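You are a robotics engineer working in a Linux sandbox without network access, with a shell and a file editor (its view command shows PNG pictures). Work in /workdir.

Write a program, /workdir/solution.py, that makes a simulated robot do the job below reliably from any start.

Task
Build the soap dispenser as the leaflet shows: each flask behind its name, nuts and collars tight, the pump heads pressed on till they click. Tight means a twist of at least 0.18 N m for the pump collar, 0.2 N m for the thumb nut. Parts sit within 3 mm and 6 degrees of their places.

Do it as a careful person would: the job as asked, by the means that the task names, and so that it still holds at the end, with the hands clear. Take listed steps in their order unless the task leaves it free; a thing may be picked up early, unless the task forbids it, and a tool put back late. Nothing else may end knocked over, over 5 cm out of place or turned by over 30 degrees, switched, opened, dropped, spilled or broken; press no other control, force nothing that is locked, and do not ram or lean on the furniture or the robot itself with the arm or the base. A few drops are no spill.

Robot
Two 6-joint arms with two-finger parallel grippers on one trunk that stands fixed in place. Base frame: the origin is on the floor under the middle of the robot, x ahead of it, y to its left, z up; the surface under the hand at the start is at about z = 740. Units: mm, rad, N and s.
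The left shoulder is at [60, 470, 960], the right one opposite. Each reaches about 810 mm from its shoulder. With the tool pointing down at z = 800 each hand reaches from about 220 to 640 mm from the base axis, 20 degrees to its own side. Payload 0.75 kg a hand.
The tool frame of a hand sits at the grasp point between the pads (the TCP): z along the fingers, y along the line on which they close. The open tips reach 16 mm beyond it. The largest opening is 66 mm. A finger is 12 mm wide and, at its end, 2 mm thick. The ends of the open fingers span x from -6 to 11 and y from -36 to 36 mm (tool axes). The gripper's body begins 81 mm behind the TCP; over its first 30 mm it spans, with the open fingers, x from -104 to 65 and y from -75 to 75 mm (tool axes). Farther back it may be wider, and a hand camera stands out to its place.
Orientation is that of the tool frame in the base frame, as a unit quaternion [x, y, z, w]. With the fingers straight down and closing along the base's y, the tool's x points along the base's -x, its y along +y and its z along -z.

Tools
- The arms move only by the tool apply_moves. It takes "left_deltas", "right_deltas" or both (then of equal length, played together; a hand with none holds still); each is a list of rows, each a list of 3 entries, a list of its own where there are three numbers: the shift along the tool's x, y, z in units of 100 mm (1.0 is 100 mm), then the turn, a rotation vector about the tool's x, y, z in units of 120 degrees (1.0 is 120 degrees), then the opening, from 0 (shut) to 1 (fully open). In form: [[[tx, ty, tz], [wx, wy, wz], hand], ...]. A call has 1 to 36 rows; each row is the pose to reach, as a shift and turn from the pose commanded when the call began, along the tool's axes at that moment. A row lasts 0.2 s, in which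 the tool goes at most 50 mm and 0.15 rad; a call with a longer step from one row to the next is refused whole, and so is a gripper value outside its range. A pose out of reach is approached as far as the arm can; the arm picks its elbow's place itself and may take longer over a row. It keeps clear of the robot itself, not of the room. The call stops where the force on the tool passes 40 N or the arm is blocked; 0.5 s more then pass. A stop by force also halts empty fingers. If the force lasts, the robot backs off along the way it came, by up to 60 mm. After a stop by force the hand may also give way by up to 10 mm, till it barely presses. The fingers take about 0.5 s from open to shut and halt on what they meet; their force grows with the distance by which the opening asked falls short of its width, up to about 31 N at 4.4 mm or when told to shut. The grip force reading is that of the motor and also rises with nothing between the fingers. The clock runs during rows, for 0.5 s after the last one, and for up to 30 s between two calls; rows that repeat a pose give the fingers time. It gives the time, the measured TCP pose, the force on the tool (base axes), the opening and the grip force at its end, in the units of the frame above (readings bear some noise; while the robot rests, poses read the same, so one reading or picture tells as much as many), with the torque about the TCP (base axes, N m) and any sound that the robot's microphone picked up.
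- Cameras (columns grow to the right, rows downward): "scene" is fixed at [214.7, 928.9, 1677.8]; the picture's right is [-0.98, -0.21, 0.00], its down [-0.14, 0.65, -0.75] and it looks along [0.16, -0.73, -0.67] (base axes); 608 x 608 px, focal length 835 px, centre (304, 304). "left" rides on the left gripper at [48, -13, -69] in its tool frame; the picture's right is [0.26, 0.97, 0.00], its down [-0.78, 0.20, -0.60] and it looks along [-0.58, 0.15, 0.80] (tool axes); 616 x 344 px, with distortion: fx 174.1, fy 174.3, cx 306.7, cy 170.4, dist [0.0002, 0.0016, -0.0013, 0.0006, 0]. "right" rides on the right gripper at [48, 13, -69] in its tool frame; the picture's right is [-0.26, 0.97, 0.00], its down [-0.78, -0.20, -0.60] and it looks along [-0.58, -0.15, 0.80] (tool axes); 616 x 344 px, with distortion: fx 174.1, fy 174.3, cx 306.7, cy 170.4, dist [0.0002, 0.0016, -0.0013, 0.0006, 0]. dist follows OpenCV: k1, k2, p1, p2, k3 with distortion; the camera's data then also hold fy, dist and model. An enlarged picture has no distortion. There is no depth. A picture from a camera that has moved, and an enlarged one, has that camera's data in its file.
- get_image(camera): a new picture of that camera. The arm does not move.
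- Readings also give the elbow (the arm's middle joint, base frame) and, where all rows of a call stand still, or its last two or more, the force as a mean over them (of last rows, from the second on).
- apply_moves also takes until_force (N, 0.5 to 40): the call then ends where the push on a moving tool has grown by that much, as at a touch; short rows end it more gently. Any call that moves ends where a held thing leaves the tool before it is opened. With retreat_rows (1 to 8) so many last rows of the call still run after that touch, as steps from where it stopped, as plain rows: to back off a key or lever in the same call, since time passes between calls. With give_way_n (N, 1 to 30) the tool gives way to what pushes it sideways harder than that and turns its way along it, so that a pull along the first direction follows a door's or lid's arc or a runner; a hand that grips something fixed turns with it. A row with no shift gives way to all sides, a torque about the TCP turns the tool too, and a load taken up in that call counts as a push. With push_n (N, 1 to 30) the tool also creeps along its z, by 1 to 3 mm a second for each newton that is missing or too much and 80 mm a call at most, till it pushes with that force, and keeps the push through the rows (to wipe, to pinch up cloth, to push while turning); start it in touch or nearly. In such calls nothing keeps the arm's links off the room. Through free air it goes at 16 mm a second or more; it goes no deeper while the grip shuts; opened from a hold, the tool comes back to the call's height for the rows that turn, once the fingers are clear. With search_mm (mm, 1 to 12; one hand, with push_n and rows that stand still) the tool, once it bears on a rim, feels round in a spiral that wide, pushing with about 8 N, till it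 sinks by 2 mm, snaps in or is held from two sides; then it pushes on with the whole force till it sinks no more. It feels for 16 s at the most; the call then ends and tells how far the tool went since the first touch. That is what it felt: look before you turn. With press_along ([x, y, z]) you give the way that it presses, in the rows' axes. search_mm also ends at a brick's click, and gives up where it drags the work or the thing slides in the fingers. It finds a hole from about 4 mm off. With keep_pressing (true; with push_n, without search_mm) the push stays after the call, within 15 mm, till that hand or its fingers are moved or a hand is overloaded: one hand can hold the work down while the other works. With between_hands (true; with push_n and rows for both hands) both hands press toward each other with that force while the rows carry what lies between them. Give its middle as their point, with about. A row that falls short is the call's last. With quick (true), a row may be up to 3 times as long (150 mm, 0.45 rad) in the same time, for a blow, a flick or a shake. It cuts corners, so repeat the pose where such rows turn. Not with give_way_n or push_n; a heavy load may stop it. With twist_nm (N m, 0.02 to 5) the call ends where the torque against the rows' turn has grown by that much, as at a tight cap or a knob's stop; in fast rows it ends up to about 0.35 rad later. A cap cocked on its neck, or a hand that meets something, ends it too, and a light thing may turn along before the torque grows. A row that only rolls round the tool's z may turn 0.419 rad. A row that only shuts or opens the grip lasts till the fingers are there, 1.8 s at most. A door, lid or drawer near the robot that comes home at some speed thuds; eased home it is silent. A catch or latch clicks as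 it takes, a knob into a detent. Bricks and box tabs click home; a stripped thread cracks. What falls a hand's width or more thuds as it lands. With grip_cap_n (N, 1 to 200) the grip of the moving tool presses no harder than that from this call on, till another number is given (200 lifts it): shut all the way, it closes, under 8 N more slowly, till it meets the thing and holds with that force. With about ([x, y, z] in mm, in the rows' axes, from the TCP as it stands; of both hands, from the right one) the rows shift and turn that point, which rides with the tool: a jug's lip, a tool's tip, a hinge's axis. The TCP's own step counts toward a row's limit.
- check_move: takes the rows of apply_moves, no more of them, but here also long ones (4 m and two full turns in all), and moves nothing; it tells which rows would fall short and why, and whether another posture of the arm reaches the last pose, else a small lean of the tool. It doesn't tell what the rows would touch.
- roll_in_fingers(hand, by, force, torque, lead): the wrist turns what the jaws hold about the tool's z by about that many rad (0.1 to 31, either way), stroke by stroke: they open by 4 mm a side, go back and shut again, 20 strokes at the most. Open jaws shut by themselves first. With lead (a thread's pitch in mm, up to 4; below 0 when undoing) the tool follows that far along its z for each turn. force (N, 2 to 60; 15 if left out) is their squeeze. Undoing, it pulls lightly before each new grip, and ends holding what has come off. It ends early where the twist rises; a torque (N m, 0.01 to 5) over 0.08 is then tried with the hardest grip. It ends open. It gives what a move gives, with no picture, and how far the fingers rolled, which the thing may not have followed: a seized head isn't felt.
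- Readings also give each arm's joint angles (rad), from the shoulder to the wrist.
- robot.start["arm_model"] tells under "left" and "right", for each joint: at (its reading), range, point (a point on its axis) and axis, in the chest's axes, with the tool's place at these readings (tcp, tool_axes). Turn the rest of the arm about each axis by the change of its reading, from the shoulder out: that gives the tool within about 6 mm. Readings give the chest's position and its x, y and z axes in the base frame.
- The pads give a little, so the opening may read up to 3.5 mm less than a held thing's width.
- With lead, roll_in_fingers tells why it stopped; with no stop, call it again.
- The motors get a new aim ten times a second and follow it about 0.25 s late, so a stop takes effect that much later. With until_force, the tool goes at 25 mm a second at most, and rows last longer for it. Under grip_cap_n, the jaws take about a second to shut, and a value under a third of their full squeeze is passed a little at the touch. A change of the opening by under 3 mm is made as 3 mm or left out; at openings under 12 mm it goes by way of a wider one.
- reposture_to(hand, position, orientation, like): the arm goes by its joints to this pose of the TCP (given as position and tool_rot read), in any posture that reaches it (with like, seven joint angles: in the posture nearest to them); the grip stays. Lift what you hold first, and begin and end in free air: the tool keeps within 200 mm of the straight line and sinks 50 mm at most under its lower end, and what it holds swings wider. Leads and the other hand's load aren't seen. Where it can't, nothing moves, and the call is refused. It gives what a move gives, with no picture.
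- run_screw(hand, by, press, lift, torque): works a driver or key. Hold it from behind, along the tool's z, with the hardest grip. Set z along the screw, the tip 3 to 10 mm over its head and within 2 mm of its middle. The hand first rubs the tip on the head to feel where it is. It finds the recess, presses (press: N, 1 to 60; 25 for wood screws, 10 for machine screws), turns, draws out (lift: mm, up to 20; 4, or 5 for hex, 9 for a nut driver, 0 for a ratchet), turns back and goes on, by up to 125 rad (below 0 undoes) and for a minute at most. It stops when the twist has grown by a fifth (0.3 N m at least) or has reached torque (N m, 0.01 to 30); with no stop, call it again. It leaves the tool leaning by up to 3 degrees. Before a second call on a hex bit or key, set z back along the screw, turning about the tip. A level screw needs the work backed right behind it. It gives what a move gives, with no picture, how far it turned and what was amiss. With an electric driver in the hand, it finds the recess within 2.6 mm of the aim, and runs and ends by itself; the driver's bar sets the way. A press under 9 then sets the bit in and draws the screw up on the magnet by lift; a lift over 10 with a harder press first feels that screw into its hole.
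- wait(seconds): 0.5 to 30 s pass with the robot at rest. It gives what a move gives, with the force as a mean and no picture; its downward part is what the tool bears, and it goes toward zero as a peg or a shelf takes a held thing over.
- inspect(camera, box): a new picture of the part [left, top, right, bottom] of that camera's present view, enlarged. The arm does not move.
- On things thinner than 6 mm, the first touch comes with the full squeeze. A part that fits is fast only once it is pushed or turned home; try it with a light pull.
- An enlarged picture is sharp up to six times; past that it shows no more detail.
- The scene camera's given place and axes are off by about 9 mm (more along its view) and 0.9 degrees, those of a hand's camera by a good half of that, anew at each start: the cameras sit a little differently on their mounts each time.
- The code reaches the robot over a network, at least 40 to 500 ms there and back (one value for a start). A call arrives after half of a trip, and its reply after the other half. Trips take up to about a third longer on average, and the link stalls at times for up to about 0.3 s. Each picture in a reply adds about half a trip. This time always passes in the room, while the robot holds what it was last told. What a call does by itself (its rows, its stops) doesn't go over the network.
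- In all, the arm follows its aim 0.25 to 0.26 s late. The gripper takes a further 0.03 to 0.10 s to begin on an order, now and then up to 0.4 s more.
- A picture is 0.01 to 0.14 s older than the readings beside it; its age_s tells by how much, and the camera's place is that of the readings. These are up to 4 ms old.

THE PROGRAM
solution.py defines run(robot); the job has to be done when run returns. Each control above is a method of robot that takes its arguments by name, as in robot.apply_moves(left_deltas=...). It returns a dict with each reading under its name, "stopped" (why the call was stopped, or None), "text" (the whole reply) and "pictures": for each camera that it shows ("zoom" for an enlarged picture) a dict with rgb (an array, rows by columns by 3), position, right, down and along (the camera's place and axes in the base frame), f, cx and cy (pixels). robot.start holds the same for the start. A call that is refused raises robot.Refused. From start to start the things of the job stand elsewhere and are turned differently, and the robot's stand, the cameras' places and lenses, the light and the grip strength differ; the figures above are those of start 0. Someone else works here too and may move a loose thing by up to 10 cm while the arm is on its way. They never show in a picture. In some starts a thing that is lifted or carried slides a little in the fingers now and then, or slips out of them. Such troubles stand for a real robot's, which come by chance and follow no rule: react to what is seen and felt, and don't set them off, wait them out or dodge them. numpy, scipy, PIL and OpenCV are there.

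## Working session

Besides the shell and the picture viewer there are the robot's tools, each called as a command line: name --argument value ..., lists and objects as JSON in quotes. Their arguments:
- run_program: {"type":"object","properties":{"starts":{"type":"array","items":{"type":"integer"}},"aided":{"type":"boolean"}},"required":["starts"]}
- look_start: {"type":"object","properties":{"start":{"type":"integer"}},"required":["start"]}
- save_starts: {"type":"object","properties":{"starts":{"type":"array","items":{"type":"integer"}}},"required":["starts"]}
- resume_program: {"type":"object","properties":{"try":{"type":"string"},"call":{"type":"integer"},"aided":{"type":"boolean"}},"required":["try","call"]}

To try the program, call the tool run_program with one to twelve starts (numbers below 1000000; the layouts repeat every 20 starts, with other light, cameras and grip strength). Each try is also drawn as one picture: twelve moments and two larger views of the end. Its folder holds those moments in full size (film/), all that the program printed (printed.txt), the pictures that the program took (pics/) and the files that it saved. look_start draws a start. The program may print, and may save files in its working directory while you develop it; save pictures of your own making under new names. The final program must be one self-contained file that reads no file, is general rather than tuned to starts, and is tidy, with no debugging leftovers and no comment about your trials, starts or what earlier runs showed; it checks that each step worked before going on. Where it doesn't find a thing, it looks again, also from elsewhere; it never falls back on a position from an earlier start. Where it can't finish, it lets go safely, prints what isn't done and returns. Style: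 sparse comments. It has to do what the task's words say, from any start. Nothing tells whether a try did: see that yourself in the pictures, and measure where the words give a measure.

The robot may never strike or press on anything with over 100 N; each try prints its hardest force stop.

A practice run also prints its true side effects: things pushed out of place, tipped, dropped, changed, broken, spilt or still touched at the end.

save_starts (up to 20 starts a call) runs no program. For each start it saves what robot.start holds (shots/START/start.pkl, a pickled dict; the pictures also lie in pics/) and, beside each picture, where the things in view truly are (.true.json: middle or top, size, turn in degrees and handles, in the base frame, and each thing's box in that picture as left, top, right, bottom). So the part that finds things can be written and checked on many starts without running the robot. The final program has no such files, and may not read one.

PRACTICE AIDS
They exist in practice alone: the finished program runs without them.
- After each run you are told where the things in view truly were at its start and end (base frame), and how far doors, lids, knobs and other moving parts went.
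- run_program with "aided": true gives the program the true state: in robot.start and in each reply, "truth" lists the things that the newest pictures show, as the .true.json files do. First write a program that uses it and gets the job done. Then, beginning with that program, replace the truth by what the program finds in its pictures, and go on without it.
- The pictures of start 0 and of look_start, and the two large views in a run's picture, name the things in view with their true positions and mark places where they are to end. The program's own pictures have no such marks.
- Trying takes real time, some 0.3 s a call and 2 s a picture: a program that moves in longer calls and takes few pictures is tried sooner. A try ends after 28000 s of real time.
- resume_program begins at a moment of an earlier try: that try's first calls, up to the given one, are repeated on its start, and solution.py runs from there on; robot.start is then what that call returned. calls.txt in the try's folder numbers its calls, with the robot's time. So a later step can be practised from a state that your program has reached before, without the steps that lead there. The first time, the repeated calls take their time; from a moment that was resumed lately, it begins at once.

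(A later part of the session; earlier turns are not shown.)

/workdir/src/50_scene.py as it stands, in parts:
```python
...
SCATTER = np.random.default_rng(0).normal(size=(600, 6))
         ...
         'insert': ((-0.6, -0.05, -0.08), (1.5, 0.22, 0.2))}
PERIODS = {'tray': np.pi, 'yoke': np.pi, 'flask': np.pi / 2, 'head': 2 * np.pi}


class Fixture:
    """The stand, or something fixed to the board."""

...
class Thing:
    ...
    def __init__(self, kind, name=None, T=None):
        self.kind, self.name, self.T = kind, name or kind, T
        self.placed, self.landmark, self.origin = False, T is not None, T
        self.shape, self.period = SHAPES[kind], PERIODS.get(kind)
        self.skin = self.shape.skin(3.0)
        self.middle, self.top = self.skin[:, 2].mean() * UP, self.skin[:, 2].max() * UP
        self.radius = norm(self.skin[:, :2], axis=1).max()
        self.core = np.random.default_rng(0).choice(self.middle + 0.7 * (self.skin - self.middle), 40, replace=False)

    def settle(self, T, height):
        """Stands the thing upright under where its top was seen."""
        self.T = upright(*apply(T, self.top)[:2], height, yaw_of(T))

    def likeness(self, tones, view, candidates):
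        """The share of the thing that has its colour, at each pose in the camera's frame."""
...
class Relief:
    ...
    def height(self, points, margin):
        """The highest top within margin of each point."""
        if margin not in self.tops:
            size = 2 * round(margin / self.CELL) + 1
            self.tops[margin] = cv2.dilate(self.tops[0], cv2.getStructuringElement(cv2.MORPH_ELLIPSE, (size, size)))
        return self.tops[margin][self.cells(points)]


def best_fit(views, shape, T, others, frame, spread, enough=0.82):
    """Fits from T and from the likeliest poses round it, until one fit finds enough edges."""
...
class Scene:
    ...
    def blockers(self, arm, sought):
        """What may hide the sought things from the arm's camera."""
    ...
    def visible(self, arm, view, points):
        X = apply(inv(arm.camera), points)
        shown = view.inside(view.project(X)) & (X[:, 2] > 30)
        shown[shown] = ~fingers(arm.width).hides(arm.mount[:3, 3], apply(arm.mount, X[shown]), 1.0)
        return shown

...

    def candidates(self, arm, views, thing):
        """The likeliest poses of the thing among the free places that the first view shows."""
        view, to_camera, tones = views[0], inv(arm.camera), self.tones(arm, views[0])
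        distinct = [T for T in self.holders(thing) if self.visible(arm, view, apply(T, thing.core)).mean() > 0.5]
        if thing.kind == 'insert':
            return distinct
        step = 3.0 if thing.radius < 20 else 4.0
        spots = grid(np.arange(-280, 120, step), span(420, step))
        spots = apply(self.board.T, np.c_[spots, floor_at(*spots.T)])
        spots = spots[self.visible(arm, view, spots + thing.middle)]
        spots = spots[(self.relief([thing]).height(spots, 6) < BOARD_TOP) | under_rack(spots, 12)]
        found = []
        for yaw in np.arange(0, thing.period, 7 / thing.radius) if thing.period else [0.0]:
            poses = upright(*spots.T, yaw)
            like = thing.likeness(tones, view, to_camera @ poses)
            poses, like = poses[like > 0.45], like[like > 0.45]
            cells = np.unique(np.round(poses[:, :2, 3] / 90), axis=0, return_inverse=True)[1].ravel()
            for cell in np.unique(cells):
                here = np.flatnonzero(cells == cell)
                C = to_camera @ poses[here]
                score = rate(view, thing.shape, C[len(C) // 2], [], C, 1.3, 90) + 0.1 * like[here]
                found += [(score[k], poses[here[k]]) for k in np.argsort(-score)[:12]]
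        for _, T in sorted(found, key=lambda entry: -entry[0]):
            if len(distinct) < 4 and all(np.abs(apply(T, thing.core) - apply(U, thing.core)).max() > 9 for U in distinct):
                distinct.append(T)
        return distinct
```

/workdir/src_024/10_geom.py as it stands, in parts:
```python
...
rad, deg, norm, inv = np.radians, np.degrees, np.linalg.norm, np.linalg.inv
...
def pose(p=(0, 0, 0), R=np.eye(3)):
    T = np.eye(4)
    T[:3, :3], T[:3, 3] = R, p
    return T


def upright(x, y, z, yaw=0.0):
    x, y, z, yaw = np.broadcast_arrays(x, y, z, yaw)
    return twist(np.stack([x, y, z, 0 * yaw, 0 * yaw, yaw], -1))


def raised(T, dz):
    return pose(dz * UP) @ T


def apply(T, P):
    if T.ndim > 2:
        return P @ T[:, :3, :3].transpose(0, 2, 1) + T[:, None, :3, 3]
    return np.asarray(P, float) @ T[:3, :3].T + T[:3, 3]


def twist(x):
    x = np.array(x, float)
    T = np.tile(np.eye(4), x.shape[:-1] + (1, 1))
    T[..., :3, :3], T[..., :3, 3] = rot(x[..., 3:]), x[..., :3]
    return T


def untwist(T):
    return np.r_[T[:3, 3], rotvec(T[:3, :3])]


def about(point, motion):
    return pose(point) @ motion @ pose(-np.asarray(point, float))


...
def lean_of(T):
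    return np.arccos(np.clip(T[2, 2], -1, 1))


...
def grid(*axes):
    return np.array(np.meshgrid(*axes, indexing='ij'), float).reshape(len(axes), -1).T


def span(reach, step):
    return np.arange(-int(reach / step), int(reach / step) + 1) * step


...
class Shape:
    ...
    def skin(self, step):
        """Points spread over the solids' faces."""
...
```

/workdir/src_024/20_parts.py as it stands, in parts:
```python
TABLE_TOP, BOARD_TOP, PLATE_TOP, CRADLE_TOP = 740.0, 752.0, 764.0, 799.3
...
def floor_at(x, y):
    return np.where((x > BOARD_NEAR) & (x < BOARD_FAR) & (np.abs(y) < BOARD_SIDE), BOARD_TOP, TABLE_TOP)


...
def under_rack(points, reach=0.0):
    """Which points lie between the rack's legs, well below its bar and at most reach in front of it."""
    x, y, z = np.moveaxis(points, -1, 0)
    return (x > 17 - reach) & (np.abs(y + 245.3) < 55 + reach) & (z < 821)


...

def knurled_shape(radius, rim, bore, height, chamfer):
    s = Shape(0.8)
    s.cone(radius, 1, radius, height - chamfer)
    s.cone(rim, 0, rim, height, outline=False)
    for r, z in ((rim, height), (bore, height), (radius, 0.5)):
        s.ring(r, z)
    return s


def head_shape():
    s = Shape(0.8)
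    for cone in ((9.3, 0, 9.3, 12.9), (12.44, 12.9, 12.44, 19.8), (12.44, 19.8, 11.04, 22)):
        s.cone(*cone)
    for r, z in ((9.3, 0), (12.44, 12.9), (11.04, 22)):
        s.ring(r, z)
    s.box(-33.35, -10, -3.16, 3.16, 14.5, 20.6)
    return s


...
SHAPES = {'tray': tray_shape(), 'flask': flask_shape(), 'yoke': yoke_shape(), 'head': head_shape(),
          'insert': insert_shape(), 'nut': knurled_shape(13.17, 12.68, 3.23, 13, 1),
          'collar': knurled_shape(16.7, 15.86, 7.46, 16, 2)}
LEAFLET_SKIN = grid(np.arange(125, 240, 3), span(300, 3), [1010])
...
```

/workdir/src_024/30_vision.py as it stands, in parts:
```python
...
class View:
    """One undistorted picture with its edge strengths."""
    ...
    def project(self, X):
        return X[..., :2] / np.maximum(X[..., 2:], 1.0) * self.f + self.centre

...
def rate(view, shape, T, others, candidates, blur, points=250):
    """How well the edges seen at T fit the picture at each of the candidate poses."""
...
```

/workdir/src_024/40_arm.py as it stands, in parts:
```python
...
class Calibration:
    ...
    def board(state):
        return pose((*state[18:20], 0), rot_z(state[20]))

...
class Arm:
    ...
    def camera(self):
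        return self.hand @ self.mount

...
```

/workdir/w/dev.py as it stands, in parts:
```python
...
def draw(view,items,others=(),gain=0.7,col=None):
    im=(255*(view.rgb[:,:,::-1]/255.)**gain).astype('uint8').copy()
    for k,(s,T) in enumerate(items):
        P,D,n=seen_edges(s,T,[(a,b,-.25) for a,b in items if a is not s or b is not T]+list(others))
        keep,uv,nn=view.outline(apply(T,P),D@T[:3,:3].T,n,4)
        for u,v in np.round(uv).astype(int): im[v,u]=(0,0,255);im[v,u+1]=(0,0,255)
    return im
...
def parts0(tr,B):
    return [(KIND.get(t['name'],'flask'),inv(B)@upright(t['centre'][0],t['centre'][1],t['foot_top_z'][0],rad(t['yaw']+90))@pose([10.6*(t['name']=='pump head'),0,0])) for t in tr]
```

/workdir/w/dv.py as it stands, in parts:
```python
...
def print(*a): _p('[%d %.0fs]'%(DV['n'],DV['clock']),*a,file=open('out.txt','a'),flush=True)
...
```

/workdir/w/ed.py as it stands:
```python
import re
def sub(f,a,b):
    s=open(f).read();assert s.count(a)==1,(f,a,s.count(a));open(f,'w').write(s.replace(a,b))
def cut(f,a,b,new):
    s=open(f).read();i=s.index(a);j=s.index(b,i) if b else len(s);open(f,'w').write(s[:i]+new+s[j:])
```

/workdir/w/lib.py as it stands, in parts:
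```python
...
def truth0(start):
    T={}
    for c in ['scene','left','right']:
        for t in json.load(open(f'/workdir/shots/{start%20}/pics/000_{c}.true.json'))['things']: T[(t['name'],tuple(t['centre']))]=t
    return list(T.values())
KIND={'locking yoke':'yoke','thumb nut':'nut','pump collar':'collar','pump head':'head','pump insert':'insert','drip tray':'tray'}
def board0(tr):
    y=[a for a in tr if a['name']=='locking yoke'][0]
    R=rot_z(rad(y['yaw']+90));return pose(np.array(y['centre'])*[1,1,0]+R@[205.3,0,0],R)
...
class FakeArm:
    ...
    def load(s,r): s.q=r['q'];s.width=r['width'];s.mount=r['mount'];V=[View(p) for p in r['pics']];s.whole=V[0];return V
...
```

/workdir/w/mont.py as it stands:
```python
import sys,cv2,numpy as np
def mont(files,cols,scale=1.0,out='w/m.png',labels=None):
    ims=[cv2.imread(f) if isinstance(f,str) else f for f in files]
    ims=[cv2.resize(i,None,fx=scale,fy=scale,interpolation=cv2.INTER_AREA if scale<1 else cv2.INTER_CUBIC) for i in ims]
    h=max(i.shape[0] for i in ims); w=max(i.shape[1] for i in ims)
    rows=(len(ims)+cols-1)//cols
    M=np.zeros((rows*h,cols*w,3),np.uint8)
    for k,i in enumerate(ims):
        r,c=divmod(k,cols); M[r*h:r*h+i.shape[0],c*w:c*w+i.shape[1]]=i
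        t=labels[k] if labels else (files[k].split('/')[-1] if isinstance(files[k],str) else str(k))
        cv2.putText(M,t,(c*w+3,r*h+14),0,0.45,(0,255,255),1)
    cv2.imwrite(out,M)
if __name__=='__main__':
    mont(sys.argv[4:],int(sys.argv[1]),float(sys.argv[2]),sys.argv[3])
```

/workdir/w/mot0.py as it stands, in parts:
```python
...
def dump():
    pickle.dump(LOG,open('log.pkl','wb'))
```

View /tmp/m.png

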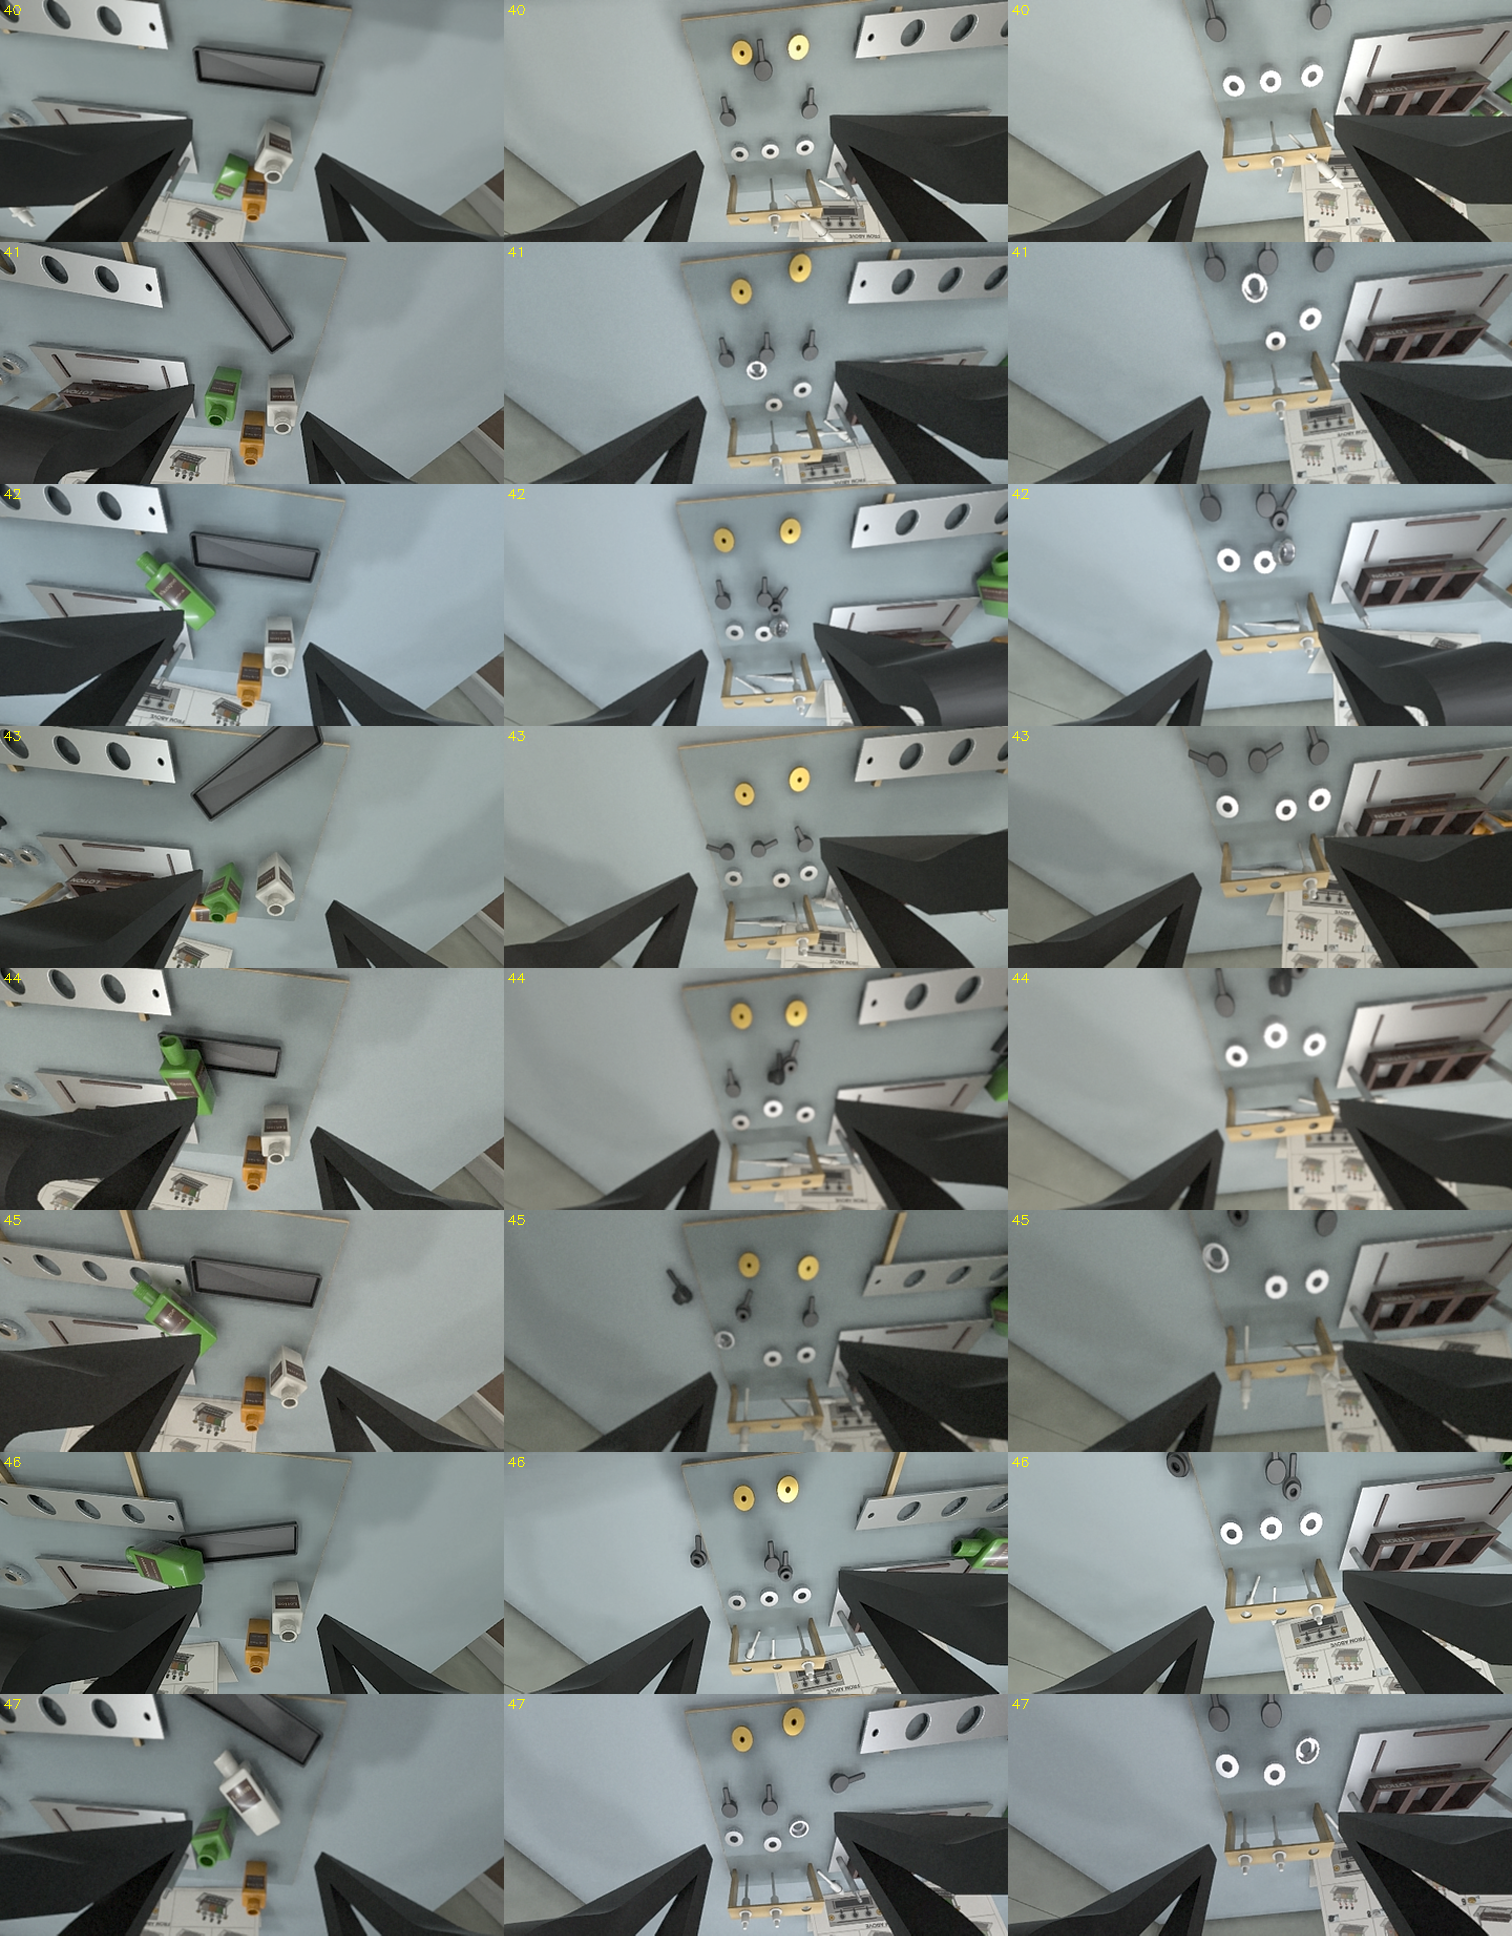

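```bash
cd /workdir; cp -r src src_025b; cat > w/dr.py <<'E'
exec(open('/workdir/w/lib.py').read())
class A: pass
def T6(T): return untwist(T)*[1,1,1,57.3,57.3,57.3]
def mkview(p): return View(dict(p,position=[0,0,0],right=[1,0,0],down=[0,1,0],along=[0,0,1]))
def loadrun(s):
    d=pickle.load(open('/workdir/runs/026_start%d/drops.pkl'%s,'rb'));B=board0(truth0(s));TR={}
    for r in d['rec']:
        for t in r['truth'] or []: TR[(t['name'],tuple(np.round(np.array(t['centre'])/6)))]=t
    return d,[(t['name'],KIND.get(t['name'],'flask'),apply(inv(B),t['centre']),t['tilt']) for t in TR.values()]
def armof(r):
    a=A();a.camera=r['camera'];a.mount=r['mount'];a.width=r['width'];a.held=None;a.hand=a.camera@inv(a.mount)
    P=r['pics'];f=P[1]['f'];k=f/P[0]['f'];big=cv2.resize(P[0]['rgb'],None,fx=k,fy=k,interpolation=cv2.INTER_CUBIC);c=np.array([P[0]['cx'],P[0]['cy']])*k
    for p in P[1:]:
        M=np.float32([[1,0,c[0]-p['cx']],[0,1,c[1]-p['cy']]]);big=cv2.warpAffine(p['rgb'],M,big.shape[1::-1],dst=big,borderMode=cv2.BORDER_TRANSPARENT)
    a.big=dict(rgb=big,f=f,cx=c[0],cy=c[1]);whole=mkview(P[0])
    def picture(points=None,margin=8.):
        if points is None: return whole
        X=apply(inv(a.camera),points);uv=whole.project(X);pad=margin*whole.f/X[:,2:].clip(40);high=whole.size.astype(float)
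        lo,hi=np.clip((uv-pad).min(0),0,high),np.clip((uv+pad).max(0),0,high);size=high*np.clip(((hi-lo)/high).max(),1/6,1);lo=np.clip((lo+hi-size)/2,0,high-size)
        z=high[0]/size[0];im=cv2.warpAffine(big,np.float32([[z/k,0,-lo[0]*z+.5*(z/k-1)],[0,z/k,-lo[1]*z+.5*(z/k-1)]]),tuple(whole.size))
        return mkview(dict(rgb=im,f=whole.f*z,cx=(P[0]['cx']-lo[0])*z,cy=(P[0]['cy']-lo[1])*z))
    a.picture=picture;return a
E
cat > /tmp/d1.py <<'E'
exec(open('/workdir/w/dr.py').read())
ims=[];lab=[]
for s in range(40,48):
    d,TR=loadrun(s);print(s,[(k,t) for n,k,c,t in TR if t>3])
    a=armof(d['rec'][4])
    for n,k,c,t in TR:
        if t>20 and k in('head','collar'):
            v=a.picture(c[None]);u=v.project(apply(inv(a.camera),c[None]))[0].astype(int)
            ims.append((255*(v.rgb[max(u[1]-110,0):u[1]+110,u[0]-110:u[0]+110,::-1]/255.)**.6).astype('uint8'));lab.append('%d %s %d'%(s,k,t))
mont(ims,6,1.2,'/tmp/m.png',lab)
E
python3 /tmp/d1.py
```

```text
40 [('flask', 90), ('insert', 94), ('insert', 63)]
41 [('insert', 94), ('insert', 98), ('collar', 180)]
42 [('flask', 90), ('insert', 85), ('insert', 92), ('collar', 142), ('head', 180)]
43 [('flask', 81), ('insert', 129), ('insert', 85)]
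44 [('flask', 72), ('insert', 85), ('insert', 94), ('insert', 85), ('head', 180), ('head', 53)]
45 [('flask', 85), ('insert', 32), ('insert', 83), ('insert', 36), ('yoke', 17), ('head', 180), ('collar', 180), ('head', 76)]
46 [('flask', 108), ('insert', 92), ('insert', 94), ('yoke', 22), ('head', 180), ('head', 180)]
47 [('insert', 95), ('flask', 90), ('collar', 180)]
```

View /tmp/m.png

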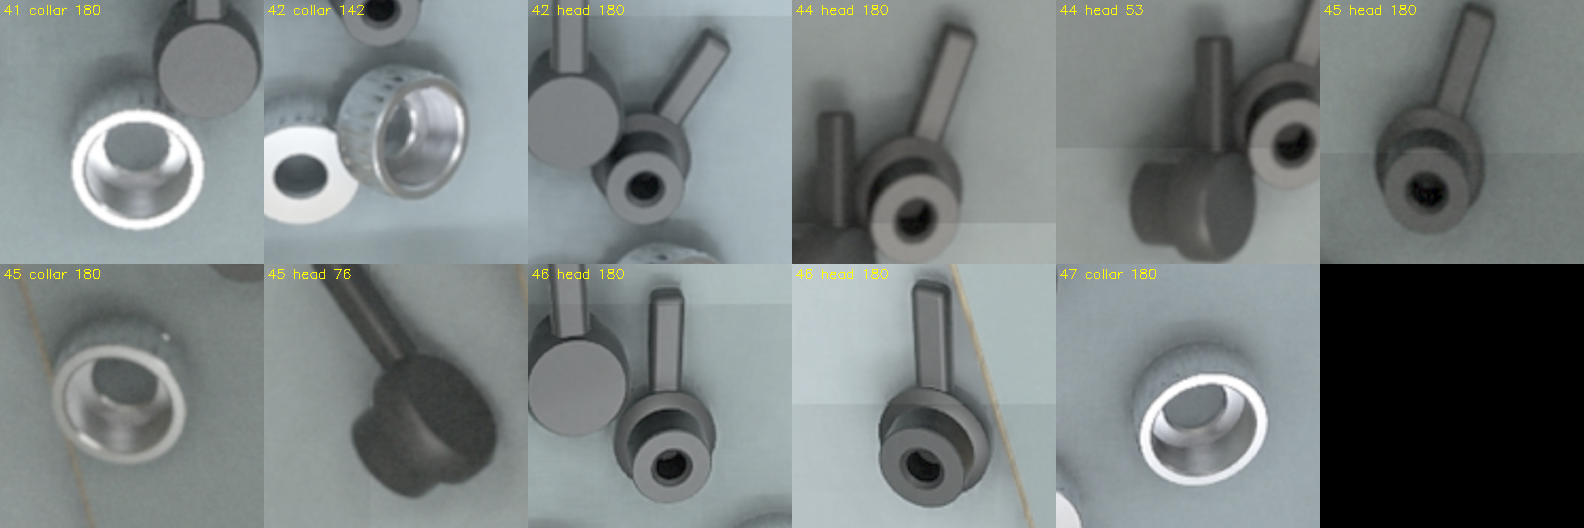

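```bash
cd /workdir; cat > /tmp/e.py <<'E'
exec(open('w/ed.py').read())
f='src/20_parts.py'
sub(f,'def knurled_shape(radius, rim, bore, height, chamfer):','def knurled_shape(radius, rim, bore, socket, height, chamfer):')
sub(f,'((rim, height), (bore, height), (radius, 0.5))','((rim, height), (bore, height), (radius, 0.5), (socket, 0))')
sub(f,'((9.3, 0), (12.44, 12.9), (11.04, 22))','((4.9, 0), (9.3, 0), (12.44, 12.9), (11.04, 22))')
sub(f,'3.23, 13, 1)','3.23, 3.23, 13, 1)');sub(f,'7.46, 16, 2)','7.46, 13.3, 16, 2)')
f='src/50_scene.py'
sub(f,"""'head': 2 * np.pi}
""","""'head': 2 * np.pi}

# How a toppled part lies: its turn about x, then about its own axis, in degrees.
TOPPLED = {'flask': [(90, 0)], 'insert': [(85, 0)], 'collar': [(90, 0), (180, 0)], 'head': [(76, 18), (-76, -18), (180, 0)]}
""")
sub(f,"""replace=False)
""","""replace=False)
        self.lies = [np.eye(4)]
        for angles in TOPPLED.get(kind, ()):
            T = pose(R=Rotation.from_euler('XZ', rad(angles)).as_matrix()) @ pose(-self.middle)
            self.lies.append(raised(T, -apply(T, self.skin)[:, 2].min()))
""")
cut(f,'    def candidates(',None,'''    def candidates(self, arm, views, thing, lie=None):
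        """The likeliest poses of the thing in the first view: upright at a free place or, if fallen, in this lie."""
        view, to_camera, tones = views[0], inv(arm.camera), self.tones(arm, views[0])
        fallen, lie = lie is not None, np.eye(4) if lie is None else lie
        holders = [] if lean_of(lie) else self.holders(thing)
        distinct = [T for T in holders if self.visible(arm, view, apply(T, thing.core)).mean() > 0.5]
        if thing.kind == 'insert' and not lean_of(lie):
            return distinct
        radius, relief = norm(apply(lie, thing.skin)[:, :2], axis=1).max(), self.relief([thing])
        period, step = 2 * np.pi if abs(lie[2, 2]) < 0.5 else thing.period, 3.0 if radius < 20 else 4.0
        spots = grid(np.arange(-280, 120, step), span(480 if fallen else 420, step))
        spots = apply(self.board.T, np.c_[spots, floor_at(*spots.T)])
        spots = spots[self.visible(arm, view, spots + apply(lie, thing.middle))]
        if fallen:
            tops = relief.height(spots, 0)
            spots[:, 2] = np.maximum(spots[:, 2], tops * (tops < CRADLE_TOP + 1))
        else:
            spots = spots[(relief.height(spots, 6) < BOARD_TOP) | under_rack(spots, 12)]
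        found = []
        for yaw in np.arange(0, period, 7 / radius) if period else [0.0]:
            poses = upright(*spots.T, yaw) @ lie
            like = thing.likeness(tones, view, to_camera @ poses)
            poses, like = poses[like > 0.45], like[like > 0.45]
            cells = np.unique(np.round(poses[:, :2, 3] / 90), axis=0, return_inverse=True)[1].ravel()
            for cell in np.unique(cells):
                here = np.flatnonzero(cells == cell)
                C = to_camera @ poses[here]
                score = rate(view, thing.shape, C[len(C) // 2], [], C, 1.3, 90) + 0.1 * like[here]
                found += [(score[k], poses[here[k]]) for k in np.argsort(-score)[:12]]
        for _, T in sorted(found, key=lambda entry: -entry[0]):
            if len(distinct) < 4 and all(np.abs(apply(T, thing.core) - apply(U, thing.core)).max() > 9 for U in distinct):
                distinct.append(T)
        return distinct
''')
E
python3 /tmp/e.py
cat > /tmp/d2.py <<'E'
exec(open('/workdir/w/dr.py').read())
# cache candidates for each fallen thing in each view that shows it
OUT=[]
for s in range(int(sys.argv[1]),48,2):
    d,TR=loadrun(s);B=board0(truth0(s));allt={}
    for r in d['rec']:
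        for t in r['truth'] or []: allt[(t['name'],tuple(np.round(np.array(t['centre'])/6)))]=t
    up=[t for t in allt.values() if t['tilt']<=3];known=[(t['name'],k,T) for t,(k,T) in zip(up,parts0(up,B))]
    for n,k,c,tilt in TR:
        if tilt<=3: continue
        for j,r in enumerate(d['rec']):
            S=Scene()
            for t in S.things: t.T=None;t.landmark=False
            for nn,kk,T in known:
                for t in [t for t in S.things if t.T is None and t.kind==kk and (kk!='flask' or t.name==nn)][:1]: t.T=T
            th=[t for t in S.things if t.T is None and t.kind==k and (k!='flask' or t.name==n)][0]
            if norm(c-r['camera'][:3,3])>420: continue
            a=armof(r);V=[a.picture()]
            if S.visible(a,V[0],c+grid((-20,20),(-20,20),[0])).mean()<.7: continue
            t0=time.time();C=[(i,T) for i,lie in enumerate(th.lies) for T in S.candidates(a,V,th,lie)]
            OUT.append(dict(s=s,j=j,ix=S.things.index(th),Ts=[t.T for t in S.things],c=c,tilt=tilt,C=C))
            print(s,j,k,tilt,'%.0fs'%(time.time()-t0),' '.join('%d:%.0f'%(i,norm((apply(T,th.middle)-c)[:2])) for i,T in C),flush=True)
pickle.dump(OUT,open('/tmp/cand%s.pkl'%sys.argv[1],'wb'))
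E
export OMP_NUM_THREADS=1 OPENBLAS_NUM_THREADS=1; (python3 /tmp/d2.py 40 > /tmp/a.txt 2>&1 & python3 /tmp/d2.py 41 > /tmp/b.txt 2>&1; wait); cat /tmp/a.txt /tmp/b.txt | sort -k3,3 -s | cut -c1-125
```

```text
42 4 collar 142 4s 0:75 0:27 0:104 0:111 1:84 1:587 1:92 1:556 2:75 2:27 2:104 2:111
42 5 collar 142 3s 0:78 0:27 0:194 0:167 1:470 1:147 1:153 1:473 2:78 2:28 2:170 2:6
42 6 collar 142 5s 0:69 0:18 0:3 0:211 1:438 1:425 1:319 1:145 2:217 2:69 2:260 2:18
42 7 collar 142 3s 0:81 0:31 0:146 0:198 1:161 1:105 1:174 1:146 2:81 2:34 2:200 2:149
41 4 collar 180 3s 0:86 0:75 0:8 0:84 1:236 1:536 1:551 1:135 2:88 2:75 2:8 2:51
41 5 collar 180 3s 0:88 0:74 0:5 0:84 1:518 1:643 1:185 1:614 2:88 2:2 2:74 2:226
41 6 collar 180 5s 0:90 0:73 0:233 0:218 1:493 1:506 1:188 1:420 2:90 2:72 2:220 2:271
41 7 collar 180 3s 0:84 0:2 0:76 0:150 1:73 1:663 1:75 1:261 2:2 2:84 2:76 2:27
45 4 collar 180 4s 0:136 0:83 0:3 0:59 1:285 1:159 1:221 1:151 2:83 2:136 2:3 2:59
45 5 collar 180 3s 0:137 0:84 0:3 0:145 1:579 1:573 1:619 1:220 2:84 2:140 2:1 2:273
45 6 collar 180 5s 0:148 0:93 0:6 0:287 1:244 1:426 1:235 1:244 2:148 2:93 2:287 2:2
45 7 collar 180 3s 0:83 0:2 0:135 0:181 1:307 1:323 1:303 1:283 2:83 2:2 2:135 2:55
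47 4 collar 180 3s 0:110 0:52 0:3 0:91 1:193 1:211 1:202 1:169 2:5 2:49 2:110 2:91
47 5 collar 180 3s 0:113 0:52 0:2 0:9 1:578 1:546 1:202 1:174 2:52 2:3 2:113 2:80
47 6 collar 180 5s 0:41 0:2 0:103 0:184 1:122 1:134 1:377 1:329 2:2 2:41 2:191 2:103
47 7 collar 180 3s 0:55 0:116 0:3 0:399 1:142 1:213 1:195 1:143 2:56 2:116 2:3 2:79
40 0 flask 90 2s 0:38 0:67 0:50 0:79 1:1 1:34 1:9 1:21
40 1 flask 90 2s 0:59 0:34 0:23 0:52 1:4 1:25 1:9 1:16
40 3 flask 90 2s 0:57 0:43 0:66 0:66 1:28 1:47 1:33 1:20
42 0 flask 90 2s 0:44 0:39 0:45 0:44 1:36 1:25 1:24 1:36
42 2 flask 90 3s 0:19 0:43 0:16 0:48 1:28 1:8 1:17 1:36
44 0 flask 72 2s 0:22 0:23 0:26 0:38 1:10 1:22 1:38 1:10
44 2 flask 72 3s 0:21 0:21 0:2 0:12 1:30 1:19 1:19 1:27
46 0 flask 108 3s 0:65 0:48 0:65 0:45 1:29 1:10 1:28 1:22
46 2 flask 108 3s 0:24 0:37 0:24 0:37 1:7 1:34 1:38 1:35
43 0 flask 81 2s 
43 1 flask 81 2s 0:41 0:41 0:49 0:39 1:38 1:41 1:41 1:40
43 3 flask 81 2s 0:62 0:73 0:60 0:62 1:37 1:25 1:11 1:48
45 0 flask 85 2s 0:40 0:46 0:36 0:42 1:9 1:26 1:40 1:41
45 2 flask 85 3s 0:15 0:43 0:12 0:49 1:12 1:32 1:43 1:5
47 0 flask 90 3s 0:297 0:282 0:166 0:254 1:3 1:194 1:206 1:214
47 2 flask 90 5s 0:307 0:421 0:409 0:325 1:3 1:25 1:335 1:13
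47 3 flask 90 3s 0:41 0:42 0:34 0:41 1:1 1:42 1:41 1:41
42 4 head 180 8s 0:85 0:31 0:196 0:180 1:638 1:89 1:196 1:180 2:644 2:7 2:606 2:631 3:85 3:9 3:28 3:9
42 5 head 180 7s 0:9 0:26 0:12 0:24 1:527 1:227 1:629 1:540 2:646 2:626 2:527 2:315 3:12 3:12 3:12 3:12
42 6 head 180 10s 0:185 0:185 0:185 0:185 1:244 1:234 1:454 1:461 2:386 2:520 2:456 2:439 3:239 3:239 3:239 3:239
42 7 head 180 7s 0:32 0:91 0:12 0:32 1:176 1:28 1:15 1:12 2:32 2:506 2:227 2:32 3:11 3:32 3:32 3:91
44 2 head 180 9s 0:222 0:222 0:222 0:222 1:461 1:202 1:453 1:354 2:374 2:322 2:203 2:393 3:10 3:276 3:276 3:276
44 4 head 180 8s 0:10 0:96 0:35 0:35 1:284 1:230 1:229 1:299 2:590 2:177 2:591 2:559 3:14 3:14 3:14 3:14
44 6 head 180 10s 0:214 0:214 0:214 0:214 1:478 1:469 1:465 1:420 2:398 2:411 2:475 2:449 3:214 3:214 3:214 3:10
44 7 head 180 7s 0:106 0:106 0:107 0:43 1:37 1:268 1:211 1:254 2:247 2:233 2:20 2:158 3:106 3:10 3:43 3:172
44 4 head 53 8s 0:22 0:68 0:8 0:12 1:287 1:251 1:232 1:301 2:610 2:170 2:612 2:580 3:22 3:22 3:22 3:22
44 6 head 53 10s 0:242 0:242 0:242 0:242 1:492 1:483 1:479 1:435 2:413 2:426 2:488 2:474 3:242 3:242 3:242 3:22
44 7 head 53 7s 0:78 0:78 0:80 0:16 1:12 1:277 1:217 1:262 2:253 2:239 2:10 2:168 3:78 3:22 3:16 3:165
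46 4 head 180 8s 0:136 0:9 0:28 0:136 1:289 1:139 1:293 1:364 2:174 2:255 2:135 2:185 3:139 3:13 3:139 3:139
46 5 head 180 6s 0:9 0:139 0:135 0:9 1:134 1:201 1:610 1:192 2:575 2:116 2:596 2:143 3:13 3:138 3:138 3:138
46 6 head 180 9s 0:9 0:13 0:13 0:13 1:9 1:171 1:180 1:20 2:375 2:363 2:434 2:416 3:138 3:9 3:138 3:13
46 7 head 180 6s 0:31 0:13 0:31 0:13 1:132 1:134 1:130 1:13 2:129 2:13 2:132 2:564 3:13 3:13 3:31 3:138
46 4 head 180 7s 0:6 0:140 0:114 0:6 1:413 1:10 1:425 1:497 2:290 2:377 2:10 2:302 3:10 3:145 3:10 3:10
46 6 head 180 9s 0:146 0:145 0:145 0:145 1:144 1:286 1:300 1:123 2:512 2:500 2:570 2:552 3:14 3:144 3:14 3:145
45 4 head 180 8s 0:91 0:4 0:445 0:90 1:433 1:469 1:419 1:94 2:94 2:214 2:94 2:229 3:10 3:94 3:441 3:441
45 6 head 180 10s 0:105 0:5 0:431 0:80 1:515 1:495 1:260 1:581 2:90 2:453 2:375 2:465 3:7 3:90 3:7 3:90
45 7 head 180 6s 0:13 0:91 0:352 0:10 1:91 1:10 1:99 1:91 2:91 2:218 2:209 2:221 3:12 3:91 3:12 3:12
45 4 head 76 7s 0:10 0:98 0:542 0:190 1:530 1:566 1:514 1:9 2:9 2:306 2:194 2:322 3:96 3:9 3:538 3:538
40 4 insert 63 10s 0:15 0:122 1:123 1:96 1:97 1:91
40 5 insert 63 8s 0:15 0:122 1:367 1:153 1:173 1:68
40 7 insert 63 9s 0:15 0:122 0:184 0:127 1:57 1:53 1:68 1:239
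42 5 insert 85 10s 0:58 0:87 0:309 0:252 0:198 1:20 1:624 1:264 1:332
42 7 insert 85 10s 0:58 0:87 1:17 1:8 1:11 1:242
42 7 insert 92 10s 0:102 0:94 1:72 1:61 1:70 1:258
44 5 insert 85 9s 0:95 0:61 0:67 0:339 0:281 0:226 1:431 1:303 1:375 1:355
44 7 insert 85 10s 0:95 0:61 0:67 0:281 0:226 1:375 1:387 1:230 1:123
46 5 insert 94 8s 0:81 0:60 1:340 1:23 1:138 1:74
46 7 insert 94 9s 0:81 0:60 0:373 0:315 0:258 1:104 1:116 1:92 1:692
43 2 insert 129 14s 0:163 0:103 0:45 1:178 1:166 1:208 1:135
43 6 insert 129 12s 0:163 0:103 0:45 1:188 1:631 1:201 1:170
43 7 insert 129 8s 0:145 0:199 0:103 0:45 1:143 1:283 1:104 1:121
43 5 insert 85 7s 0:72 0:71 1:19 1:38 1:6 1:18
43 7 insert 85 8s 0:72 0:71 0:291 0:236 1:54 1:237 1:106 1:82
45 4 insert 32 10s 0:3 0:53 0:108 1:211 1:201 1:192 1:224
45 5 insert 32 9s 0:3 0:53 0:108 0:255 0:196 0:137 1:146 1:405 1:129 1:84
45 7 insert 32 9s 0:3 0:53 0:108 0:196 0:137 1:62 1:63 1:62 1:82
45 4 insert 36 10s 0:107 0:52 0:5 1:300 1:289 1:278 1:314
45 5 insert 36 9s 0:107 0:52 0:5 0:359 0:299 0:240 1:84 1:509 1:81 1:121
45 6 insert 36 13s 0:52 0:5 0:359 0:299 0:240 1:379 1:407 1:395 1:402
45 7 insert 36 10s 0:107 0:52 0:5 0:299 0:240 1:131 1:111 1:121 1:169
46 0 yoke 22 8s 0:37 0:6 0:377 0:367
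46 2 yoke 22 10s 0:37 0:241 0:219 0:208
46 4 yoke 22 7s 0:37 0:10 0:51 0:7
46 6 yoke 22 10s 0:37 0:287 0:286 0:285
45 0 yoke 17 7s 0:49 0:7 0:273 0:69
45 2 yoke 17 9s 0:49 0:253 0:238 0:264
45 4 yoke 17 7s 0:49 0:255 0:6 0:277
45 6 yoke 17 9s 0:49 0:6 0:278 0:277
```

```bash
cd /workdir; cat > /tmp/e.py <<'E'
exec(open('w/ed.py').read())
f='src/50_scene.py'
sub(f,"'insert': [(85, 0)], ","")
sub(f,'''        if fallen:
            tops = relief.height(spots, 0)
            spots[:, 2] = np.maximum(spots[:, 2], tops * (tops < CRADLE_TOP + 1))
''','''        if fallen:
            tops = self.relief([other for other in self.things if other.kind not in ('tray', 'yoke')]).height(spots, 0)
            spots[:, 2] = np.maximum(spots[:, 2], tops * (tops < 785))
            free = (relief.height(spots, 0) <= spots[:, 2]) | under_rack(spots, 12)
            spots = spots[free & (norm(spots - arm.camera[:3, 3], axis=1) < 420)]
''')
E
python3 /tmp/e.py; sed -i "s/if tilt<=3: continue/if tilt<=3 or k=='insert': continue/" /tmp/d2.py
cat > /tmp/d3.py <<'E'
exec(open('/workdir/w/dr.py').read())
def refine(S,a,th,T):
    v=a.picture(apply(T,th.skin),8+.3*th.size);cam=inv(a.camera);others=S.blockers(a,[th])
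    sp=np.r_[[2+.12*th.size]*2,5,.2,.2,.2]
    for scale,blur in((1,7),(.6,5),(.35,3.5),(.2,2.5)):
        C=about(apply(T,th.middle),twist(scale*SCATTER*sp))@T
        T=C[rate(v,th.shape,cam@T,others,cam@C,blur).argmax()]
    seen=best_fit([v],th.shape,cam@T,others,cam@pose(apply(T,th.middle)),[3,3,3,.08,.08,.08],.88);seen.T=a.camera@seen.T
    return seen,draw(v,[(th.shape,cam@seen.T)],others)
ims=[];lab=[]
for o in pickle.load(open('/tmp/cand%s.pkl'%sys.argv[1],'rb')):
    d,TR=loadrun(o['s']);a=armof(d['rec'][o['j']]);S=Scene()
    for t,T in zip(S.things,o['Ts']): t.T=T;t.landmark=False
    th=S.things[o['ix']];th.size=norm(th.skin-th.middle,axis=1).max();th.size=min(th.size,60);R=[]
    for i,T in o['C']:
        if i==0 and th.kind=='flask': continue
        seen,im=refine(S,a,th,T);R.append((seen.share,seen.count,norm(apply(seen.T,(th.skin.min(0)+th.skin.max(0))/2)-o['c']),deg(lean_of(seen.T)),im))
    R.sort(key=lambda r:-r[0]*(r[1]>60))
    print(o['s'],o['j'],th.kind,o['tilt'],' | '.join('%.2f/%d d%.0f t%.0f'%r[:4] for r in R[:4]),flush=True)
    if R: ims.append(R[0][4][:,130:490]);lab.append('%d %d %.2f'%(o['s'],o['j'],R[0][0]))
mont(ims,8,.55,'/tmp/m%s.png'%sys.argv[1],lab)
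E
cat > w/par.sh <<'E'
#!/bin/bash
export OMP_NUM_THREADS=1 OPENBLAS_NUM_THREADS=1; (python3 $1 40 > /tmp/a.txt 2>&1 & python3 $1 41 > /tmp/b.txt 2>&1; wait); cat /tmp/a.txt /tmp/b.txt | sort -k3,3 -s | cut -c1-${2:-125}
E
chmod +x w/par.sh; w/par.sh /tmp/d2.py | wc -l; w/par.sh /tmp/d3.py
```

```text
62
42 4 collar 142 0.78/121 d6 t140 | 0.76/188 d201 t93 | 0.72/101 d6 t38 | 0.57/124 d12 t153
42 5 collar 142 0.85/67 d131 t89 | 0.69/162 d8 t140 | 0.55/123 d4 t23 | 0.27/70 d102 t23
42 6 collar 142 0.63/149 d8 t141 | 0.52/125 d15 t18 | 0.40/95 d312 t160 | 0.37/65 d215 t166
42 7 collar 142 0.59/119 d126 t84 | 0.55/64 d94 t56 | 0.46/76 d200 t8 | 0.40/84 d7 t35
41 4 collar 180 0.81/95 d205 t86 | 0.74/122 d18 t179 | 0.74/84 d201 t86 | 0.56/136 d133 t93
41 5 collar 180 0.79/218 d9 t179 | 0.72/179 d6 t27 | 0.58/66 d179 t48 | 0.24/63 d149 t23
41 6 collar 180 0.81/139 d93 t1 | 0.49/105 d93 t175 | 0.40/87 d323 t160 | 0.34/85 d320 t16
41 7 collar 180 0.79/221 d6 t178 | 0.61/148 d71 t96 | 0.59/148 d76 t96 | 0.56/139 d4 t34
45 4 collar 180 0.70/136 d9 t178 | 0.55/130 d160 t91 | 0.54/130 d149 t91 | 0.52/125 d149 t91
45 5 collar 180 0.76/185 d15 t179 | 0.62/74 d133 t89 | 0.53/118 d10 t18 | 0.25/64 d202 t22
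45 6 collar 180 0.90/62 d243 t93 | 0.71/63 d261 t39 | 0.52/143 d5 t175 | 0.41/79 d290 t24
45 7 collar 180 0.83/213 d12 t179 | 0.75/88 d123 t97 | 0.75/111 d119 t97 | 0.73/156 d3 t14
47 4 collar 180 0.69/131 d5 t175 | 0.62/145 d171 t92 | 0.61/144 d163 t92 | 0.61/118 d7 t34
47 5 collar 180 0.72/204 d16 t179 | 0.63/157 d3 t36 | 0.60/152 d4 t35 | 0.28/73 d83 t14
47 6 collar 180 0.87/73 d134 t85 | 0.73/165 d10 t178 | 0.54/108 d2 t12 | 0.38/91 d45 t140
47 7 collar 180 0.70/109 d170 t97 | 0.66/133 d7 t178 | 0.63/140 d4 t22 | 0.63/123 d153 t97
40 0 flask 90 0.88/184 d3 t91 | 0.85/188 d4 t91 | 0.72/169 d10 t90 | 0.69/90 d30 t107
40 1 flask 90 0.99/186 d3 t90 | 0.63/169 d32 t76 | 0.63/169 d30 t72 | 0.57/201 d22 t86
40 3 flask 90 0.59/127 d18 t91 | 0.55/124 d17 t92 | 0.43/105 d31 t74 | 0.57/55 d21 t119
42 0 flask 90 0.58/188 d26 t89 | 0.55/183 d28 t84 | 0.55/180 d38 t120 | 0.55/60 d39 t108
42 2 flask 90 0.84/408 d2 t90 | 0.60/120 d16 t98 | 0.56/211 d36 t73 | 0.55/209 d32 t75
44 0 flask 72 0.81/291 d1 t71 | 0.77/154 d8 t107 | 0.65/136 d11 t106 | 0.56/218 d36 t100
44 2 flask 72 0.76/289 d1 t72 | 0.75/281 d1 t72 | 0.64/143 d46 t97 | 0.62/200 d12 t82
46 0 flask 108 0.97/281 d1 t108 | 0.46/94 d24 t82 | 0.41/114 d28 t91 | 0.36/101 d24 t86
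46 2 flask 108 0.95/346 d2 t107 | 0.45/128 d52 t73 | 0.40/165 d33 t101 | 0.34/153 d32 t96
43 0 flask 81 
43 1 flask 81 0.63/159 d38 t105 | 0.51/75 d35 t86 | 0.49/102 d37 t110 | 0.57/55 d37 t118
43 3 flask 81 0.89/152 d9 t78 | 0.41/113 d42 t79 | 0.40/149 d24 t100 | 0.38/107 d48 t82
45 0 flask 85 0.74/285 d3 t83 | 0.67/192 d29 t92 | 0.51/100 d40 t83 | 0.39/92 d39 t74
45 2 flask 85 0.90/361 d3 t84 | 0.81/216 d8 t95 | 0.61/232 d39 t77 | 0.48/155 d39 t80
47 0 flask 90 0.81/345 d3 t93 | 0.63/208 d25 t89 | 0.57/172 d40 t95 | 0.53/206 d264 t85
47 2 flask 90 0.76/287 d3 t90 | 0.74/158 d25 t100 | 0.43/76 d342 t104 | 0.39/67 d361 t87
47 3 flask 90 0.88/321 d3 t90 | 0.73/72 d66 t108 | 0.43/69 d62 t82 | 0.67/44 d59 t98
42 4 head 180 0.79/189 d2 t179 | 0.76/125 d17 t179 | 0.73/132 d17 t179 | 0.73/131 d20 t179
42 5 head 180 0.85/248 d3 t179 | 0.84/244 d4 t179 | 0.78/192 d10 t22 | 0.69/194 d22 t180
42 6 head 180 0.64/138 d283 t79 | 0.49/114 d190 t21 | 0.45/123 d211 t84 | 0.44/94 d207 t75
42 7 head 180 0.89/240 d3 t180 | 0.80/150 d13 t178 | 0.71/171 d20 t179 | 0.62/108 d168 t96
44 2 head 180 0.63/135 d430 t65 | 0.59/110 d382 t73 | 0.59/123 d329 t74 | 0.54/178 d283 t156
44 4 head 180 0.81/187 d33 t54 | 0.81/188 d32 t54 | 0.70/193 d16 t38 | 0.69/208 d7 t178
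44 6 head 180 0.67/174 d21 t180 | 0.50/156 d220 t171 | 0.46/108 d219 t26 | 0.43/101 d222 t26
44 7 head 180 0.75/226 d3 t180 | 0.58/146 d30 t62 | 0.46/104 d8 t63 | 0.45/68 d207 t93
44 4 head 53 0.81/187 d9 t54 | 0.81/188 d8 t54 | 0.70/193 d29 t38 | 0.69/208 d27 t178
44 6 head 53 0.67/174 d17 t180 | 0.50/156 d247 t171 | 0.46/108 d247 t26 | 0.43/101 d250 t26
44 7 head 53 0.75/226 d28 t180 | 0.58/146 d6 t62 | 0.46/104 d26 t63 | 0.45/68 d182 t93
46 4 head 180 0.84/237 d138 t178 | 0.82/216 d3 t179 | 0.77/176 d144 t179 | 0.77/206 d7 t13
46 5 head 180 0.94/173 d142 t179 | 0.90/171 d133 t179 | 0.90/170 d147 t179 | 0.80/242 d3 t179
46 6 head 180 0.88/256 d3 t180 | 0.78/180 d22 t180 | 0.74/176 d24 t180 | 0.71/178 d15 t180
46 7 head 180 0.88/227 d3 t179 | 0.83/172 d10 t179 | 0.74/166 d134 t84 | 0.74/161 d24 t180
46 4 head 180 0.84/237 d2 t178 | 0.82/216 d141 t179 | 0.77/176 d20 t179 | 0.77/206 d141 t13
46 6 head 180 0.88/256 d141 t180 | 0.78/180 d139 t180 | 0.74/176 d145 t180 | 0.71/178 d133 t180
45 4 head 180 0.87/213 d105 t76 | 0.83/249 d3 t178 | 0.66/167 d8 t40 | 0.63/168 d20 t179
45 6 head 180 0.73/220 d2 t178 | 0.68/87 d451 t67 | 0.64/165 d22 t179 | 0.64/166 d21 t179
45 7 head 180 0.75/221 d4 t179 | 0.67/184 d9 t20 | 0.60/172 d6 t178 | 0.59/170 d16 t178
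45 4 head 76 0.87/213 d4 t76 | 0.83/249 d100 t178 | 0.66/167 d100 t40 | 0.63/168 d94 t179
46 0 yoke 22 0.99/720 d2 t21 | 0.69/516 d12 t10 | 0.53/88 d358 t4 | 0.49/169 d44 t23
46 2 yoke 22 0.60/387 d205 t2 | 0.59/381 d230 t2 | 0.58/358 d223 t6 | 0.47/347 d44 t17
46 4 yoke 22 0.94/698 d4 t21 | 0.77/531 d23 t17 | 0.46/146 d38 t15 | 0.41/192 d51 t28
46 6 yoke 22 0.61/436 d51 t15 | 0.59/377 d233 t2 | 0.58/362 d209 t2 | 0.58/359 d219 t2
45 0 yoke 17 0.95/690 d2 t17 | 0.94/683 d3 t17 | 0.42/133 d44 t22 | 0.38/215 d63 t15
45 2 yoke 17 0.63/427 d239 t1 | 0.63/430 d225 t1 | 0.59/375 d222 t1 | 0.45/339 d62 t9
45 4 yoke 17 0.84/593 d7 t14 | 0.79/575 d12 t13 | 0.68/246 d92 t11 | 0.38/147 d50 t19
45 6 yoke 17 0.93/655 d1 t15 | 0.46/87 d105 t16 | 0.39/251 d41 t19 | 0.30/96 d120 t30
```

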